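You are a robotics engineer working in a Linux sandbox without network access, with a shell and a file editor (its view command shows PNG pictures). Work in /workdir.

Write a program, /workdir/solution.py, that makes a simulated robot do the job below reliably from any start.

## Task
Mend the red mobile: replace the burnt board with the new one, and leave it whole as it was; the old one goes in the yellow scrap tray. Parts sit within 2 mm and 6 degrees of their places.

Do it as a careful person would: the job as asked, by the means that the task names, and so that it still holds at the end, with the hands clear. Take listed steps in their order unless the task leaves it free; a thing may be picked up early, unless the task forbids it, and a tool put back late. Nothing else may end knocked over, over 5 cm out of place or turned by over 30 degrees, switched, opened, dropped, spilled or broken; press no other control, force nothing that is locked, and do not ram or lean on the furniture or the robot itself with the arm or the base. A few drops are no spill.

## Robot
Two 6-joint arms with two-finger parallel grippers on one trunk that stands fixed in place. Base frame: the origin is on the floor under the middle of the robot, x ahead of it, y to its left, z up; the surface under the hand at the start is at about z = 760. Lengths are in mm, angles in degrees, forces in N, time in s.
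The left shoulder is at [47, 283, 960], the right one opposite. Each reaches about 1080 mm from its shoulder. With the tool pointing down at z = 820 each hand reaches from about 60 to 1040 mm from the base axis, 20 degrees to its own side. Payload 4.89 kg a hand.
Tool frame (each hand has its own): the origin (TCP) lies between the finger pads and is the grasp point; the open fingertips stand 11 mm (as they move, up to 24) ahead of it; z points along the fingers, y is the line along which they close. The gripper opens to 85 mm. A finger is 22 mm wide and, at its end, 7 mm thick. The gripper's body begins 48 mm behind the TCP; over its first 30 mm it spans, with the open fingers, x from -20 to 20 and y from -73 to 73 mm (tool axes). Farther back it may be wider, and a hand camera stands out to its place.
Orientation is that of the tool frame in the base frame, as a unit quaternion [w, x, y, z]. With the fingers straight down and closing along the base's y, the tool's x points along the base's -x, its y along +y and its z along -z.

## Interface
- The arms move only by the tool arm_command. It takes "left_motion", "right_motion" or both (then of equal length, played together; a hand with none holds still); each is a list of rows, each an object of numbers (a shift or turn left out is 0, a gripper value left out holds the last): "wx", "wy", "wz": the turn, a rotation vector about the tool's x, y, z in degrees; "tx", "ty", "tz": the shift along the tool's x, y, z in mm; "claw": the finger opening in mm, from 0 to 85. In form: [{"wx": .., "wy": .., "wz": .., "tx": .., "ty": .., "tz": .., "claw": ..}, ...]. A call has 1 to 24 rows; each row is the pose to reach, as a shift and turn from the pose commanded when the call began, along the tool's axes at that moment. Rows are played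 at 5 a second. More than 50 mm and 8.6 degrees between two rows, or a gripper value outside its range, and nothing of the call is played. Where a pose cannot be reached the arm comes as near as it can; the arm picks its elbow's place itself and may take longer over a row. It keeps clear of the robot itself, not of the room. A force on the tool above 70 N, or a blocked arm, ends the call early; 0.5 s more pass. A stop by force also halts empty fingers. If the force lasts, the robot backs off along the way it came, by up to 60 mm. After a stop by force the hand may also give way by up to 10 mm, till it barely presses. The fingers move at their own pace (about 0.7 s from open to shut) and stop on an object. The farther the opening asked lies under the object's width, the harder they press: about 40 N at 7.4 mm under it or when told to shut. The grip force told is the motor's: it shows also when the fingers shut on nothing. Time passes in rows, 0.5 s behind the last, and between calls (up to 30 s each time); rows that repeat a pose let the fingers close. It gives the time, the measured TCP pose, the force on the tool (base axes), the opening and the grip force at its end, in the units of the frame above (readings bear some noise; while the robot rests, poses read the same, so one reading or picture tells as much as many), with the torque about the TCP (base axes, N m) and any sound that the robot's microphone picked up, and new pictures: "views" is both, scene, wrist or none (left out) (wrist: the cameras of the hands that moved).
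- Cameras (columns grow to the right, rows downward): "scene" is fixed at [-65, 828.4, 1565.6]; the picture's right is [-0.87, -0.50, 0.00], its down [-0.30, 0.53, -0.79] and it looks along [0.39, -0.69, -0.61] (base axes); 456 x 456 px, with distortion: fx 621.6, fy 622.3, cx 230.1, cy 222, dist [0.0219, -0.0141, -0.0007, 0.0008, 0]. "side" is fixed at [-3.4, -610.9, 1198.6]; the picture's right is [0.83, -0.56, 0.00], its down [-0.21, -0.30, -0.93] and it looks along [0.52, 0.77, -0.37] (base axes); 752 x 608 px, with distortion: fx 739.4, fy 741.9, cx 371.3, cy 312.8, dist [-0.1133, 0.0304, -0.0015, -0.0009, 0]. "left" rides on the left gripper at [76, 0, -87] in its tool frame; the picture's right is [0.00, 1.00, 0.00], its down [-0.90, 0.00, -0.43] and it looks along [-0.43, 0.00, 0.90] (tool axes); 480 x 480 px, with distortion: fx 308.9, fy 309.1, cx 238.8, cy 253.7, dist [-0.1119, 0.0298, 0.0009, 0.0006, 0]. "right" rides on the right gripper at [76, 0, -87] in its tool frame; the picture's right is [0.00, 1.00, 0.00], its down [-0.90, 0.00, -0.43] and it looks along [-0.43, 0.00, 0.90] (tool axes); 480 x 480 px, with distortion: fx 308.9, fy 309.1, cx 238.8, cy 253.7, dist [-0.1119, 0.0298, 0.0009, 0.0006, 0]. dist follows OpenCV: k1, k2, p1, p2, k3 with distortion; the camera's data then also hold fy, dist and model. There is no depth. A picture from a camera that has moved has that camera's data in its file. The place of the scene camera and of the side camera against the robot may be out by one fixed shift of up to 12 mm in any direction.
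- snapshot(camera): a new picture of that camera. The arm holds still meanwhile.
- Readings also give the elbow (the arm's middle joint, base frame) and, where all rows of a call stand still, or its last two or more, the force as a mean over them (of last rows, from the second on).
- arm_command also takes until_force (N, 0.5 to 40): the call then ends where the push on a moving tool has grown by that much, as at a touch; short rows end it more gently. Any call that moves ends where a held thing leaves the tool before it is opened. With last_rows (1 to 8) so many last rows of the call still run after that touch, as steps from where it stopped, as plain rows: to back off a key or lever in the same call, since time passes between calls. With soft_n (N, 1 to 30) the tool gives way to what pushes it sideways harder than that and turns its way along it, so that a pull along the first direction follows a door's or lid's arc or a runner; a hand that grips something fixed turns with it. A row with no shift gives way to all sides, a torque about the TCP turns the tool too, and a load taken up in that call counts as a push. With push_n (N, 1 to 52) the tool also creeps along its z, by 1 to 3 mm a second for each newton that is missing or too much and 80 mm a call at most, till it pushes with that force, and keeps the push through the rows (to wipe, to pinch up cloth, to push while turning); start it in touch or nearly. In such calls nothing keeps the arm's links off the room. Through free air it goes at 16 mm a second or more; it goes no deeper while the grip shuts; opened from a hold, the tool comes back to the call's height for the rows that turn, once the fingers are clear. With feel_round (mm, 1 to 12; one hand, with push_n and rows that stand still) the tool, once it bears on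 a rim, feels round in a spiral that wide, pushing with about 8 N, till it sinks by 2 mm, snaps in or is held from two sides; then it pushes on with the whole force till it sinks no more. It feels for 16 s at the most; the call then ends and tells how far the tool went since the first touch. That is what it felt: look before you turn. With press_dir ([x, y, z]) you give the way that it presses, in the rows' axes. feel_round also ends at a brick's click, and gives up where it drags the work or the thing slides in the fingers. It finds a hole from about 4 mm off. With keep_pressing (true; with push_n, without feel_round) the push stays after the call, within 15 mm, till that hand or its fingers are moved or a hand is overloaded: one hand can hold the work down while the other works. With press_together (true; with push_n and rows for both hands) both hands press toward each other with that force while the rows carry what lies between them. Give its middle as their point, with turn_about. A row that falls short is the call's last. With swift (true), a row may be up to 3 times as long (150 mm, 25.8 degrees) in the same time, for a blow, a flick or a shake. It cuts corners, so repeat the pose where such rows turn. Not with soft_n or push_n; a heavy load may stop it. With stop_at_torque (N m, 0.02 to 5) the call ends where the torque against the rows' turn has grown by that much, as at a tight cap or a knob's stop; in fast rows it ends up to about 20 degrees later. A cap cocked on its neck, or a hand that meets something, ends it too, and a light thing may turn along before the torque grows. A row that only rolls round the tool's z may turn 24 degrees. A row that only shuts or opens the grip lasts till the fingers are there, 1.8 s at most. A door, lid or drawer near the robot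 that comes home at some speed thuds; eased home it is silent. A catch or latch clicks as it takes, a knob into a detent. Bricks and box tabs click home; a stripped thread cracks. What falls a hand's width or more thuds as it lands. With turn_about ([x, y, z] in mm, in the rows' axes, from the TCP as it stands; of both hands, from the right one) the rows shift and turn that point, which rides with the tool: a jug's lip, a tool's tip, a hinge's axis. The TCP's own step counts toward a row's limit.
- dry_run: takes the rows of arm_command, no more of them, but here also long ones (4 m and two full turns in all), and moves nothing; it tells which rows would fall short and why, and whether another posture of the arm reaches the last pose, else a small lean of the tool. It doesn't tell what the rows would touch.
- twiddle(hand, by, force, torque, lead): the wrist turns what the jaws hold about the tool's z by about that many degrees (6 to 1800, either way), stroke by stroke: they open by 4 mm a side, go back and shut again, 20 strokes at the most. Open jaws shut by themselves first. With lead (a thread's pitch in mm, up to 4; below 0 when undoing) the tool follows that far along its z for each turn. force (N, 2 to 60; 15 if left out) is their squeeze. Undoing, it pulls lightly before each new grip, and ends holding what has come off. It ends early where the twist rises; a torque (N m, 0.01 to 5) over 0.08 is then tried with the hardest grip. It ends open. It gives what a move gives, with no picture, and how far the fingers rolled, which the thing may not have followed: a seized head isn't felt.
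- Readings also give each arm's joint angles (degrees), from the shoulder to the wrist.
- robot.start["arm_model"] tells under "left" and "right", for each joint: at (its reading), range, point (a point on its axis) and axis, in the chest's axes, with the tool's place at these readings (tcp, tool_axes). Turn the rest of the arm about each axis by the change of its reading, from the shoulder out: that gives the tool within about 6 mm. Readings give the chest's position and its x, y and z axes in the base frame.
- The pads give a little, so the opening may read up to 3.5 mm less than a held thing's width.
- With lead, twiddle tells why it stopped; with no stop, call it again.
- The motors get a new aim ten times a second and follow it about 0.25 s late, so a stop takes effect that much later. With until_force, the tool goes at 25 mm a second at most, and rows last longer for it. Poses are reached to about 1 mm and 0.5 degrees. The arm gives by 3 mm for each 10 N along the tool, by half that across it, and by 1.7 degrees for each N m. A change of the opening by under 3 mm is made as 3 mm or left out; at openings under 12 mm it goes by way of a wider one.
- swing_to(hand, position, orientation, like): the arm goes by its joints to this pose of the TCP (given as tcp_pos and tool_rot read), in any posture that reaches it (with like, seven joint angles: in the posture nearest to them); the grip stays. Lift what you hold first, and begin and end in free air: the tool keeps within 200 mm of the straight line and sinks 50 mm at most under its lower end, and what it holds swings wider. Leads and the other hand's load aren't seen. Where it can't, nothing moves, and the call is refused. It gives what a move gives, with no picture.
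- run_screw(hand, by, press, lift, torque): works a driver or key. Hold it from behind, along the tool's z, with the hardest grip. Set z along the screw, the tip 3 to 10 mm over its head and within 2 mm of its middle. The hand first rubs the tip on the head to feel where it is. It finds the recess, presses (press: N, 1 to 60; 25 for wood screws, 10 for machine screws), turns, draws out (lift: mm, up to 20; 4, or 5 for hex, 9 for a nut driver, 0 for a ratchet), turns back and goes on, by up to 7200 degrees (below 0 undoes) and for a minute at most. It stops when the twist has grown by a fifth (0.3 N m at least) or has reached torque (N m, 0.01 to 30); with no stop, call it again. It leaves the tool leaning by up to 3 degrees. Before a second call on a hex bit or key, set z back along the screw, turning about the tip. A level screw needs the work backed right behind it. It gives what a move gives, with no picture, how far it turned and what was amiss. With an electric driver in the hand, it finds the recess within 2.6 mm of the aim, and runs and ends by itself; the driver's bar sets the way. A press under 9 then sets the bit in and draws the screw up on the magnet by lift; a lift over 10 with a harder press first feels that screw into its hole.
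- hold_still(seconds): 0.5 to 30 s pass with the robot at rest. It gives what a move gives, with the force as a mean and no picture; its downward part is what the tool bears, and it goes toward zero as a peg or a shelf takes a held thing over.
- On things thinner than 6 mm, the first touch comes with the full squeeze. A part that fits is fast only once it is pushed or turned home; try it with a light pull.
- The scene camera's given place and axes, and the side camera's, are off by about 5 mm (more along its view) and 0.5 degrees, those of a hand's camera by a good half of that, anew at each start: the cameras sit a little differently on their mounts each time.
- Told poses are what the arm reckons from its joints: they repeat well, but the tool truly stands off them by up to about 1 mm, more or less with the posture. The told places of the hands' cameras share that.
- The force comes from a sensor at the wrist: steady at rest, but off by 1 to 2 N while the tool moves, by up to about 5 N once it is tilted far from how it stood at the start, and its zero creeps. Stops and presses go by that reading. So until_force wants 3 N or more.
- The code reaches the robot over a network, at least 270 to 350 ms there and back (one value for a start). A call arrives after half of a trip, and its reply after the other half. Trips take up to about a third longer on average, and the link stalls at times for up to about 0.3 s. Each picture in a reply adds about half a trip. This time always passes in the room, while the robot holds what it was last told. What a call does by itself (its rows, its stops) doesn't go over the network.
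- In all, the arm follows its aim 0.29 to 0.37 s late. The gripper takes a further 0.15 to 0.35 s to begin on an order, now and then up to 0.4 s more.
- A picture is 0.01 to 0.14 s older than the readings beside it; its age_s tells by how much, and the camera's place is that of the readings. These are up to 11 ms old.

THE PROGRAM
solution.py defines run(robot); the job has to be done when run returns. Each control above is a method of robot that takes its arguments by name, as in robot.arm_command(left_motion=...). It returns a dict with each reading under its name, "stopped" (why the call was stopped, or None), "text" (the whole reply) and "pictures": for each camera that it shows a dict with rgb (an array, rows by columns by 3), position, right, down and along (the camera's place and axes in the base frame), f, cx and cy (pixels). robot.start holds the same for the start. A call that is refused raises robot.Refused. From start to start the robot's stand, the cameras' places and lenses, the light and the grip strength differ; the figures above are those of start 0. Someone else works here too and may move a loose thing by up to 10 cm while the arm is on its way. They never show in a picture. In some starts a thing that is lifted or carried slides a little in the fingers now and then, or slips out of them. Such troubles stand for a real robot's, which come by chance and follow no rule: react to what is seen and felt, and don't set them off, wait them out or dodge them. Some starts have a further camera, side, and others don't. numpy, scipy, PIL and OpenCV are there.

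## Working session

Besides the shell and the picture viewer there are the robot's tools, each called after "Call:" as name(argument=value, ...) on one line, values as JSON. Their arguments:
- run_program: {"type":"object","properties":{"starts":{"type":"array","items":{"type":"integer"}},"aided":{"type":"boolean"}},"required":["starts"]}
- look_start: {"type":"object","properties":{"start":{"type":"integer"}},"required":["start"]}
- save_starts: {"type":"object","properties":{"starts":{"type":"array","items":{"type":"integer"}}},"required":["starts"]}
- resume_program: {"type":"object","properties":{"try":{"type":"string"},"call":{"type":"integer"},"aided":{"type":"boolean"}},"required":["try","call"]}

Start 0 reads:
time_s: 0.0
left_tcp_pos: [505.8, 242.0, 1066.6]
left_tool_rot: [0.0, -0.001, 1.0, 0.0]
left_force: [0.0, 0.0, 0.0]
left_ft_torque: [0.0, 0.0, 0.0]
left_opening: 85.2
left_gripper_force: 0.1
left_joint angles: [5.6, -3.2, 0.0, 104.3, 101.2, 90.0, 5.6]
left_elbow: [36.2, 414.9, 1383.9]
right_tcp_pos: [545.6, -128.5, 1086.0]
right_tool_rot: [0.001, 0.0, 1.0, 0.001]
right_force: [0.0, 0.0, 0.0]
right_ft_torque: [0.0, 0.0, 0.0]
right_opening: 85.2
right_gripper_force: 0.1
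right_joint angles: [17.3, 8.3, 0.0, 89.4, 97.8, 90.0, 17.3]
right_elbow: [117.1, -394.9, 1381.0]
chest position: [-0.0, -0.1, 960.1]
chest axes: [[1.0, 0.0004, 0.0], [-0.0004, 1.0, 0.0], [0.0, 0.0, 1.0]]
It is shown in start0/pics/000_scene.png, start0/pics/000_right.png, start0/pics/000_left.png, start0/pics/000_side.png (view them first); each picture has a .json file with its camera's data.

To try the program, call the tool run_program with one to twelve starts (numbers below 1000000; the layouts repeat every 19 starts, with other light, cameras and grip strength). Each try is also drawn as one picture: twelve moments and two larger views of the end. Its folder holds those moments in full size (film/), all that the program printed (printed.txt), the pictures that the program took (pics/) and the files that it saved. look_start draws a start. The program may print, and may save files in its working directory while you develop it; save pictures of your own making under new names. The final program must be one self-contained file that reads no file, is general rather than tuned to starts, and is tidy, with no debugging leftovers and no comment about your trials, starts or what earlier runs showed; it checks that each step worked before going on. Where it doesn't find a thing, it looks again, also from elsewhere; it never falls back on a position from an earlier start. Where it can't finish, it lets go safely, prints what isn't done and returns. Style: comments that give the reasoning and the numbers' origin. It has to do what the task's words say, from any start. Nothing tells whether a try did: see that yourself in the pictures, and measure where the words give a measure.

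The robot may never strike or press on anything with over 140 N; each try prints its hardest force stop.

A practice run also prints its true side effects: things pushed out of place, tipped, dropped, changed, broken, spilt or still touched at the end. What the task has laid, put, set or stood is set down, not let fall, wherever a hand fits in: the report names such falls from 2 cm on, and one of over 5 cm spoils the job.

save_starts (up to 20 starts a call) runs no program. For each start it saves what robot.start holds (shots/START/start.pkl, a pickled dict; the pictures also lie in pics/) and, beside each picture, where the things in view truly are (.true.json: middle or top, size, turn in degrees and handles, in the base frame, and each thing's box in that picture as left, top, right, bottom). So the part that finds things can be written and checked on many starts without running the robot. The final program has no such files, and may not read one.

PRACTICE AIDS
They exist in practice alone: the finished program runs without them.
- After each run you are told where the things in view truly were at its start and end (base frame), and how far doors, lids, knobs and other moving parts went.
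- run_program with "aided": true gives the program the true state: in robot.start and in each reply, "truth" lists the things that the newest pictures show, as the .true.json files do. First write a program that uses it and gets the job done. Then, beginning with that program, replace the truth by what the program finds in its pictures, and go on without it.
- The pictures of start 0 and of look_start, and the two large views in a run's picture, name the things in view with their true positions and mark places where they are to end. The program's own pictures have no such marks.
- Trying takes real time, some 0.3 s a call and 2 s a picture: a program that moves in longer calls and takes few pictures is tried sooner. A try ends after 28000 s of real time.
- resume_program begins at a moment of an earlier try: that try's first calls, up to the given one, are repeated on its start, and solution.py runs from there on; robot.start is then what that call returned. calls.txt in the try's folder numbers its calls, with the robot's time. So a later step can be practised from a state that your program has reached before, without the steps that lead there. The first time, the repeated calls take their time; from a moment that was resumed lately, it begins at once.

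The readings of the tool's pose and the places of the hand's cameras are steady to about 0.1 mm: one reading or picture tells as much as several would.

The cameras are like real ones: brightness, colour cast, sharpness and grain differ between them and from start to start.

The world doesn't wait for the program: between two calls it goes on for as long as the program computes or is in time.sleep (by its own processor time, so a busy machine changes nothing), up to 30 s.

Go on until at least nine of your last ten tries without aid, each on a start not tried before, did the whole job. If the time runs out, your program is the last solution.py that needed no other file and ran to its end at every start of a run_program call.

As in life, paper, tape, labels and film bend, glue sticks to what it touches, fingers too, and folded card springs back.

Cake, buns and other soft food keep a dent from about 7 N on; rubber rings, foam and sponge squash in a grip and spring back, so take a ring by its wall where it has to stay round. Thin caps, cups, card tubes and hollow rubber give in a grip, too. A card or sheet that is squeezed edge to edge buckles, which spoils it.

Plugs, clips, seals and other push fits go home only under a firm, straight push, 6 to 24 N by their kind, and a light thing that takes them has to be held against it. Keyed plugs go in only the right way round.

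```bash
cd /workdir; ls -laR . | head -50; cat start0/pics/*.json | head -200
```

```text
.:
total 16
drwxr-xr-x  4 agent agent 4096 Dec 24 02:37 .
drwxr-xr-x 22 root  root  4096 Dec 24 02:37 ..
drwxr-xr-x  2 agent agent 4096 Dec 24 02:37 pics
drwxr-xr-x  3 agent agent 4096 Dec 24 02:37 start0

./pics:
total 8
drwxr-xr-x 2 agent agent 4096 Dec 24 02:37 .
drwxr-xr-x 4 agent agent 4096 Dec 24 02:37 ..

./start0:
total 12
drwxr-xr-x 3 agent agent 4096 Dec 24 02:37 .
drwxr-xr-x 4 agent agent 4096 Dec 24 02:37 ..
drwxr-xr-x 2 agent agent 4096 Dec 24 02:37 pics

./start0/pics:
total 1564
drwxr-xr-x 2 agent agent   4096 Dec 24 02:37 .
drwxr-xr-x 3 agent agent   4096 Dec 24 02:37 ..
-rw-r--r-- 1 agent agent    271 Jan  1  1970 000_left.json
-rw-r--r-- 1 agent agent 337160 Jan  1  1970 000_left.png
-rw-r--r-- 1 agent agent    273 Jan  1  1970 000_right.json
-rw-r--r-- 1 agent agent 302511 Jan  1  1970 000_right.png
-rw-r--r-- 1 agent agent    275 Jan  1  1970 000_scene.json
-rw-r--r-- 1 agent agent 287313 Jan  1  1970 000_scene.png
-rw-r--r-- 1 agent agent    276 Jan  1  1970 000_side.json
-rw-r--r-- 1 agent agent 640330 Jan  1  1970 000_side.png
{"position": [428.8, 241.7, 1153.7], "right": [-0.001, 1.0, -0.0006], "down": [0.9026, 0.0012, 0.4305], "along": [0.4305, -0.0001, -0.9026], "f": 308.9, "cx": 238.8, "cy": 253.7, "fy": 309.1, "dist": [-0.1119, 0.0298, 0.0009, 0.0006, 0], "model": "radial", "age_s": 0.03}{"position": [469.6, -128.7, 1173.1], "right": [-0.0002, 1.0, 0.0011], "down": [0.9022, -0.0003, 0.4313], "along": [0.4313, 0.0011, -0.9022], "f": 308.9, "cx": 238.8, "cy": 253.7, "fy": 309.1, "dist": [-0.1119, 0.0298, 0.0009, 0.0006, 0], "model": "radial", "age_s": 0.024}{"position": [-65.0, 828.4, 1565.6], "right": [-0.8673, -0.4979, 0.0], "down": [-0.3031, 0.5281, -0.7933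], "along": [0.3949, -0.688, -0.6089], "f": 621.6, "cx": 230.1, "cy": 222.0, "fy": 622.3, "dist": [0.0219, -0.0141, -0.0007, 0.0008, 0], "model": "radial", "age_s": 0.043}{"position": [-3.4, -610.9, 1198.6], "right": [0.8274, -0.5616, 0.0], "down": [-0.2052, -0.3023, -0.9309], "along": [0.5228, 0.7702, -0.3653], "f": 739.4, "cx": 371.3, "cy": 312.8, "fy": 741.9, "dist": [-0.1133, 0.0304, -0.0015, -0.0009, 0], "model": "radial", "age_s": 0.094}
```

View /workdir/start0/pics/000_scene.png

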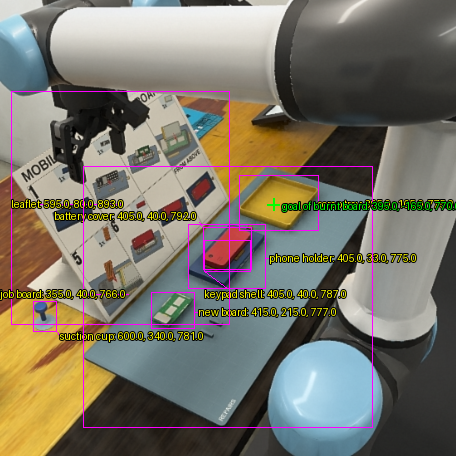

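View /workdir/start0/pics/000_right.png

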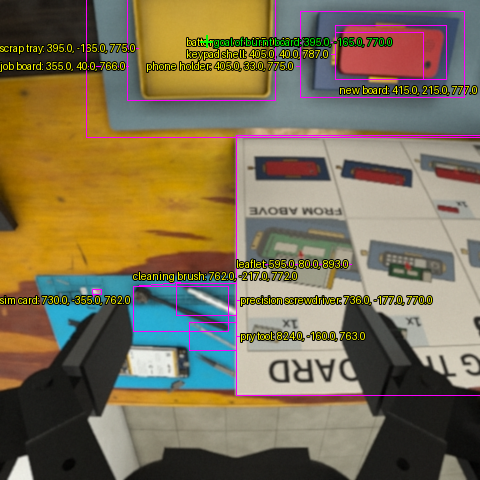

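View /workdir/start0/pics/000_left.png

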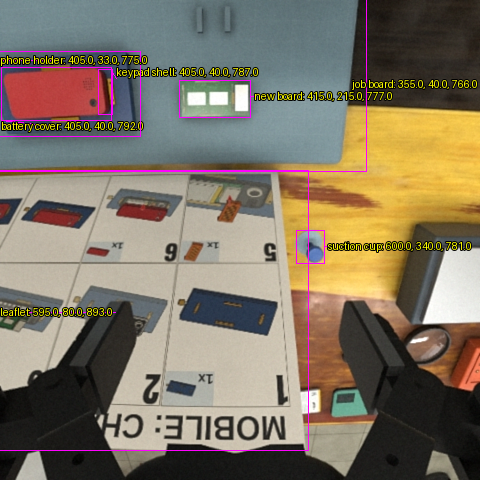

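View /workdir/start0/pics/000_side.png

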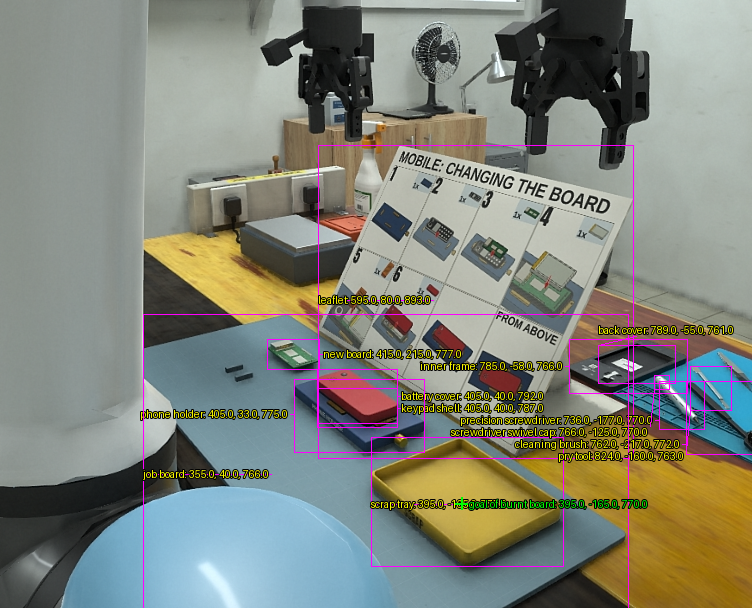

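Call:
save_starts(starts=[0,1,2,3,4,5,6,7,8,9,10,11,12,13,14,15,16,17,18])

```text
shots/0: start.pkl, pics/000_scene.true.json, pics/000_right.true.json, pics/000_left.true.json, pics/000_side.true.json
shots/1: start.pkl, pics/000_scene.true.json, pics/000_right.true.json, pics/000_left.true.json, pics/000_side.true.json
shots/2: start.pkl, pics/000_scene.true.json, pics/000_right.true.json, pics/000_left.true.json, pics/000_side.true.json
shots/3: start.pkl, pics/000_scene.true.json, pics/000_right.true.json, pics/000_left.true.json, pics/000_side.true.json
shots/4: start.pkl, pics/000_scene.true.json, pics/000_right.true.json, pics/000_left.true.json, pics/000_side.true.json
shots/5: start.pkl, pics/000_scene.true.json, pics/000_right.true.json, pics/000_left.true.json, pics/000_side.true.json
shots/6: start.pkl, pics/000_scene.true.json, pics/000_right.true.json, pics/000_left.true.json, pics/000_side.true.json
shots/7: start.pkl, pics/000_scene.true.json, pics/000_right.true.json, pics/000_left.true.json, pics/000_side.true.json
shots/8: start.pkl, pics/000_scene.true.json, pics/000_right.true.json, pics/000_left.true.json, pics/000_side.true.json
shots/9: start.pkl, pics/000_scene.true.json, pics/000_right.true.json, pics/000_left.true.json, pics/000_side.true.json
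shots/10: start.pkl, pics/000_scene.true.json, pics/000_right.true.json, pics/000_left.true.json, pics/000_side.true.json
shots/11: start.pkl, pics/000_scene.true.json, pics/000_right.true.json, pics/000_left.true.json, pics/000_side.true.json
shots/12: start.pkl, pics/000_scene.true.json, pics/000_right.true.json, pics/000_left.true.json, pics/000_side.true.json
shots/13: start.pkl, pics/000_scene.true.json, pics/000_right.true.json, pics/000_left.true.json, pics/000_side.true.json
shots/14: start.pkl, pics/000_scene.true.json, pics/000_right.true.json, pics/000_left.true.json, pics/000_side.true.json
shots/15: start.pkl, pics/000_scene.true.json, pics/000_right.true.json, pics/000_left.true.json, pics/000_side.true.json
shots/16: start.pkl, pics/000_scene.true.json, pics/000_right.true.json, pics/000_left.true.json, pics/000_side.true.json
shots/17: start.pkl, pics/000_scene.true.json, pics/000_right.true.json, pics/000_left.true.json, pics/000_side.true.json
shots/18: start.pkl, pics/000_scene.true.json, pics/000_right.true.json, pics/000_left.true.json, pics/000_side.true.json
```

```bash
cd /workdir; ls -R shots | head -40; nproc; free -g; python3 -c "import cv2,scipy,numpy,sys;print(cv2.__version__,scipy.__version__,numpy.__version__,sys.version)"; pip list 2>/dev/null
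```

```text
shots:
0
1
10
11
12
13
14
15
16
17
18
2
3
4
5
6
7
8
9

shots/0:
pics
start.pkl

shots/0/pics:
000_left.json
000_left.png
000_left.true.json
000_right.json
000_right.png
000_right.true.json
000_scene.json
000_scene.png
000_scene.true.json
000_side.json
000_side.png
000_side.true.json

shots/1:
2
               total        used        free      shared  buff/cache   available
Mem:               3           0           3           0           0           3
Swap:              0           0           0
4.12.0 1.16.1 2.3.5 3.13.15 (main, Aug  5 2026, 12:25:43) [GCC 15.3.0]
```

```bash
cd /workdir; cat shots/0/pics/000_side.true.json; echo; cat shots/0/pics/000_left.true.json; echo; python3 -c "
import pickle,pprint
s=pickle.load(open('shots/0/start.pkl','rb'))
for k,v in s.items():
    if k=='pictures':
        for c,p in v.items():
            print(c,{a:(b if a!='rgb' else b.shape) for a,b in p.items()})
    else: print(k,v)
"
```

```text
{"time_s": 0.0, "things": [{"name": "new board", "centre": [415.0, 215.0, 777.0], "size": [78.0, 38.0, 8.0], "yaw": -90.0, "tilt": 0, "foot_top_z": [773.0, 780.0], "box": [267, 339, 319, 369]}, {"name": "keypad shell", "centre": [405.0, 40.0, 787.0], "size": [112.0, 47.0, 9.0], "yaw": -90.0, "tilt": 0, "foot_top_z": [782.0, 791.0], "box": [317, 388, 397, 427]}, {"name": "battery cover", "centre": [405.0, 40.0, 792.0], "size": [112.0, 47.0, 11.0], "yaw": -90.0, "tilt": 0, "foot_top_z": [786.0, 798.0], "box": [317, 369, 397, 423]}, {"name": "yellow scrap tray", "top": [395.0, -165.0, 770.0], "size": [140.0, 110.0], "yaw": -90.0}, {"name": "leaflet", "centre": [595.0, 80.0, 893.0], "size": [420.0, 193.0, 265.0], "yaw": -90.0, "tilt": 0, "foot_top_z": [760.0, 1025.0], "box": [318, 145, 633, 458]}, {"name": "suction cup", "centre":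 [600.0, 340.0, 781.0], "size": [38.0, 38.0, 42.0], "yaw": 90.0, "tilt": 0, "foot_top_z": [760.0, 802.0]}, {"name": "scrap tray", "centre": [395.0, -165.0, 775.0], "size": [150.0, 120.0, 18.0], "yaw": -90.0, "tilt": 0, "foot_top_z": [766.0, 784.0], "box": [371, 437, 563, 566]}, {"name": "phone holder", "centre": [405.0, 33.0, 775.0], "size": [175.0, 80.0, 19.0], "yaw": -90.0, "tilt": 0, "foot_top_z": [766.0, 785.0], "box": [294, 379, 424, 452]}, {"name": "precision screwdriver", "centre": [736.0, -177.0, 770.0], "size": [103.0, 12.0, 12.0], "yaw": 61.0, "tilt": 0, "foot_top_z": [763.0, 777.0], "box": [659, 381, 704, 429]}, {"name": "screwdriver swivel cap", "centre": [766.0, -125.0, 770.0], "moves": "turns", "axis": [0.49, 0.87, 0.01], "pivot": [765.0, -127.0, 770.0], "now": -0.0, "shut_open": [0.0, 360.0], "box": [654, 375, 669, 389]}, {"name": "cleaning brush", "centre": [762.0, -217.0, 772.0], "size": [164.0, 22.0, 15.0], "yaw": 63.0, "tilt": 0, "foot_top_z": [764.0, 779.0], "box": [686, 381, 765, 454]}, {"name": "job board", "centre": [355.0, 40.0, 766.0], "size": [660.0, 270.0, 13.0], "yaw": -90.0, "tilt": 0, "foot_top_z": [760.0, 773.0], "box": [143, 314, 628, 632]}, {"name": "inner frame", "centre": [785.0, -58.0, 766.0], "size": [168.0, 78.0, 8.0], "yaw": -1.0, "tilt": 1, "foot_top_z": [761.0, 770.0], "box": [569, 339, 687, 393]}, {"name": "back cover", "centre": [789.0, -55.0, 761.0], "size": [166.0, 77.0, 1.0], "yaw": 1.0, "tilt": 0, "foot_top_z": [760.0, 761.0], "box": [598, 345, 675, 383]}, {"name": "pry tool", "centre": [824.0, -160.0, 763.0], "size": [120.0, 10.0, 3.0], "yaw": 54.0, "tilt": 0, "foot_top_z": [762.0, 765.0], "box": [690, 366, 731, 410]}, {"name": "sim card", "centre": [730.0, -355.0, 762.0], "size": [12.0, 9.0, 1.0], "yaw": 92.0, "tilt": 0, "foot_top_z":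 [762.0, 763.0]}]}
{"time_s": 0.0, "things": [{"name": "new board", "centre": [415.0, 215.0, 777.0], "size": [78.0, 38.0, 8.0], "yaw": -90.0, "tilt": 0, "foot_top_z": [773.0, 780.0], "box": [179, 80, 250, 117]}, {"name": "keypad shell", "centre": [405.0, 40.0, 787.0], "size": [112.0, 47.0, 9.0], "yaw": -90.0, "tilt": 0, "foot_top_z": [782.0, 791.0], "box": [98, 69, 112, 114]}, {"name": "battery cover", "centre": [405.0, 40.0, 792.0], "size": [112.0, 47.0, 11.0], "yaw": -90.0, "tilt": 0, "foot_top_z": [786.0, 798.0], "box": [1, 67, 111, 120]}, {"name": "yellow scrap tray", "top": [395.0, -165.0, 770.0], "size": [140.0, 110.0], "yaw": -90.0}, {"name": "leaflet", "centre": [595.0, 80.0, 893.0], "size": [420.0, 193.0, 265.0], "yaw": -90.0, "tilt": 0, "foot_top_z": [760.0, 1025.0], "box": [-23, 170, 308, 450]}, {"name": "suction cup", "centre": [600.0, 340.0, 781.0], "size": [38.0, 38.0, 42.0], "yaw": 90.0, "tilt": 0, "foot_top_z": [760.0, 802.0], "box": [296, 230, 324, 263]}, {"name": "scrap tray", "centre": [395.0, -165.0, 775.0], "size": [150.0, 120.0, 18.0], "yaw": -90.0, "tilt": 0, "foot_top_z": [766.0, 784.0]}, {"name": "phone holder", "centre": [405.0, 33.0, 775.0], "size": [175.0, 80.0, 19.0], "yaw": -90.0, "tilt": 0, "foot_top_z": [766.0, 785.0], "box": [-15, 51, 140, 136]}, {"name": "precision screwdriver", "centre": [736.0, -177.0, 770.0], "size": [103.0, 12.0, 12.0], "yaw": 61.0, "tilt": 0, "foot_top_z": [763.0, 777.0]}, {"name": "screwdriver swivel cap", "centre": [766.0, -125.0, 770.0], "moves": "turns", "axis": [0.49, 0.87, 0.01], "pivot": [765.0, -127.0, 770.0], "now": -0.0, "shut_open": [0.0, 360.0]}, {"name": "cleaning brush", "centre": [762.0, -217.0, 772.0], "size": [164.0, 22.0, 15.0], "yaw": 63.0, "tilt": 0, "foot_top_z": [764.0, 779.0]}, {"name": "job board",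 "centre": [355.0, 40.0, 766.0], "size": [660.0, 270.0, 13.0], "yaw": -90.0, "tilt": 0, "foot_top_z": [760.0, 773.0], "box": [-23, -7, 366, 171]}, {"name": "inner frame", "centre": [785.0, -58.0, 766.0], "size": [168.0, 78.0, 8.0], "yaw": -1.0, "tilt": 1, "foot_top_z": [761.0, 770.0]}, {"name": "back cover", "centre": [789.0, -55.0, 761.0], "size": [166.0, 77.0, 1.0], "yaw": 1.0, "tilt": 0, "foot_top_z": [760.0, 761.0]}, {"name": "pry tool", "centre": [824.0, -160.0, 763.0], "size": [120.0, 10.0, 3.0], "yaw": 54.0, "tilt": 0, "foot_top_z": [762.0, 765.0]}, {"name": "sim card", "centre": [730.0, -355.0, 762.0], "size": [12.0, 9.0, 1.0], "yaw": 92.0, "tilt": 0, "foot_top_z": [762.0, 763.0]}]}
stopped None
text time_s: 0.0
left_tcp_pos: [505.8, 242.0, 1066.6]
left_tool_rot: [0.0, -0.001, 1.0, 0.0]
left_force: [0.0, 0.0, 0.0]
left_ft_torque: [0.0, 0.0, 0.0]
left_opening: 85.2
left_gripper_force: 0.1
left_joint angles: [5.6, -3.2, 0.0, 104.3, 101.2, 90.0, 5.6]
left_elbow: [36.2, 414.9, 1383.9]
right_tcp_pos: [545.6, -128.5, 1086.0]
right_tool_rot: [0.001, 0.0, 1.0, 0.001]
right_force: [0.0, 0.0, 0.0]
right_ft_torque: [0.0, 0.0, 0.0]
right_opening: 85.2
right_gripper_force: 0.1
right_joint angles: [17.3, 8.3, 0.0, 89.4, 97.8, 90.0, 17.3]
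right_elbow: [117.1, -394.9, 1381.0]
chest position: [-0.0, -0.1, 960.1]
chest axes: [[1.0, 0.0004, 0.0], [-0.0004, 1.0, 0.0], [0.0, 0.0, 1.0]]
time_s 0.0
left_tcp_pos [505.8, 242.0, 1066.6]
left_tool_rot [0.0, -0.001, 1.0, 0.0]
left_force [0.0, 0.0, 0.0]
left_ft_torque [0.0, 0.0, 0.0]
left_opening 85.2
left_gripper_force 0.1
left_joint angles [5.6, -3.2, 0.0, 104.3, 101.2, 90.0, 5.6]
left_elbow [36.2, 414.9, 1383.9]
right_tcp_pos [545.6, -128.5, 1086.0]
right_tool_rot [0.001, 0.0, 1.0, 0.001]
right_force [0.0, 0.0, 0.0]
right_ft_torque [0.0, 0.0, 0.0]
right_opening 85.2
right_gripper_force 0.1
right_joint angles [17.3, 8.3, 0.0, 89.4, 97.8, 90.0, 17.3]
right_elbow [117.1, -394.9, 1381.0]
chest position [-0.0, -0.1, 960.1]
chest axes [[1.0, 0.0004, 0.0], [-0.0004, 1.0, 0.0], [0.0, 0.0, 1.0]]
scene {'position': array([ -65. ,  828.4, 1565.6]), 'right': array([-0.8673, -0.4979,  0.    ]), 'down': array([-0.3031,  0.5281, -0.7933]), 'along': array([ 0.3949, -0.688 , -0.6089]), 'f': 621.6, 'cx': 230.1, 'cy': 222.0, 'fy': 622.3, 'dist': array([ 0.0219, -0.0141, -0.0007,  0.0008,  0.    ]), 'model': 'radial', 'age_s': 0.043, 'rgb': (456, 456, 3)}
right {'position': array([ 469.6, -128.7, 1173.1]), 'right': array([-2.0e-04,  1.0e+00,  1.1e-03]), 'down': array([ 9.022e-01, -3.000e-04,  4.313e-01]), 'along': array([ 0.4313,  0.0011, -0.9022]), 'f': 308.9, 'cx': 238.8, 'cy': 253.7, 'fy': 309.1, 'dist': array([-0.1119,  0.0298,  0.0009,  0.0006,  0.    ]), 'model': 'radial', 'age_s': 0.024, 'rgb': (480, 480, 3)}
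left {'position': array([ 428.8,  241.7, 1153.7]), 'right': array([-1.e-03,  1.e+00, -6.e-04]), 'down': array([0.9026, 0.0012, 0.4305]), 'along': array([ 4.305e-01, -1.000e-04, -9.026e-01]), 'f': 308.9, 'cx': 238.8, 'cy': 253.7, 'fy': 309.1, 'dist': array([-0.1119,  0.0298,  0.0009,  0.0006,  0.    ]), 'model': 'radial', 'age_s': 0.03, 'rgb': (480, 480, 3)}
side {'position': array([  -3.4, -610.9, 1198.6]), 'right': array([ 0.8274, -0.5616,  0.    ]), 'down': array([-0.2052, -0.3023, -0.9309]), 'along': array([ 0.5228,  0.7702, -0.3653]), 'f': 739.4, 'cx': 371.3, 'cy': 312.8, 'fy': 741.9, 'dist': array([-0.1133,  0.0304, -0.0015, -0.0009,  0.    ]), 'model': 'radial', 'age_s': 0.094, 'rgb': (608, 752, 3)}
arm_model {'left': {'at': [5.57, -3.17, 0.0, 104.31, 101.16, 89.97, 5.62], 'range': [[-170.0, 170.0], [-95.0, 112.0], [0.0, 0.0], [2.0, 164.0], [-66.0, 273.0], [-170.0, 170.0], [-175.0, 175.0]], 'point': [[60.0, 420.0, 0.0], [46.6, 282.7, 0.0], [46.6, 282.7, 0.0], [36.0, 415.3, 424.4], [418.7, 378.0, 348.6], [406.4, 251.6, 348.6], [506.0, 241.8, 248.6]], 'axis': [[0.0, 0.0, -1.0], [0.0971, 0.9953, 0.0], [0.0, 0.0, 0.0], [0.0971, 0.9953, 0.0], [-0.0971, -0.9953, 0.0], [0.9953, -0.0971, 0.0002], [-0.0002, 0.0005, 1.0]], 'slides': [False, False, False, False, False, False, False], 'tcp': [506.0, 241.7, 106.6], 'tool_axes': [[-1.0, -0.0009, -0.0002], [-0.0009, 1.0, -0.0005], [0.0002, -0.0005, -1.0]]}, 'right': {'at': [17.26, 8.29, 0.0, 89.42, 97.8, 89.96, 17.26], 'range': [[-170.0, 170.0], [-95.0, 112.0], [0.0, 0.0], [2.0, 164.0], [-66.0, 273.0], [-170.0, 170.0], [-175.0, 175.0]], 'point': [[60.0, -420.0, 0.0], [19.0, -288.2, 0.0], [19.0, -288.2, 0.0], [116.5, -395.1, 420.6], [487.4, -279.8, 367.9], [449.7, -158.6, 367.9], [545.3, -128.8, 268.1]], 'axis': [[0.0, 0.0, 1.0],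 [-0.2968, 0.9549, 0.0], [0.0, 0.0, 0.0], [-0.2968, 0.9549, 0.0], [0.2968, -0.9549, 0.0], [-0.9549, -0.2968, -0.0014], [0.0012, 0.0011, -1.0]], 'slides': [False, False, False, False, False, False, False], 'tcp': [545.5, -128.6, 126.0], 'tool_axes': [[-1.0, -0.0001, -0.0012], [-0.0001, 1.0, 0.0011], [0.0012, 0.0011, -1.0]]}}
```

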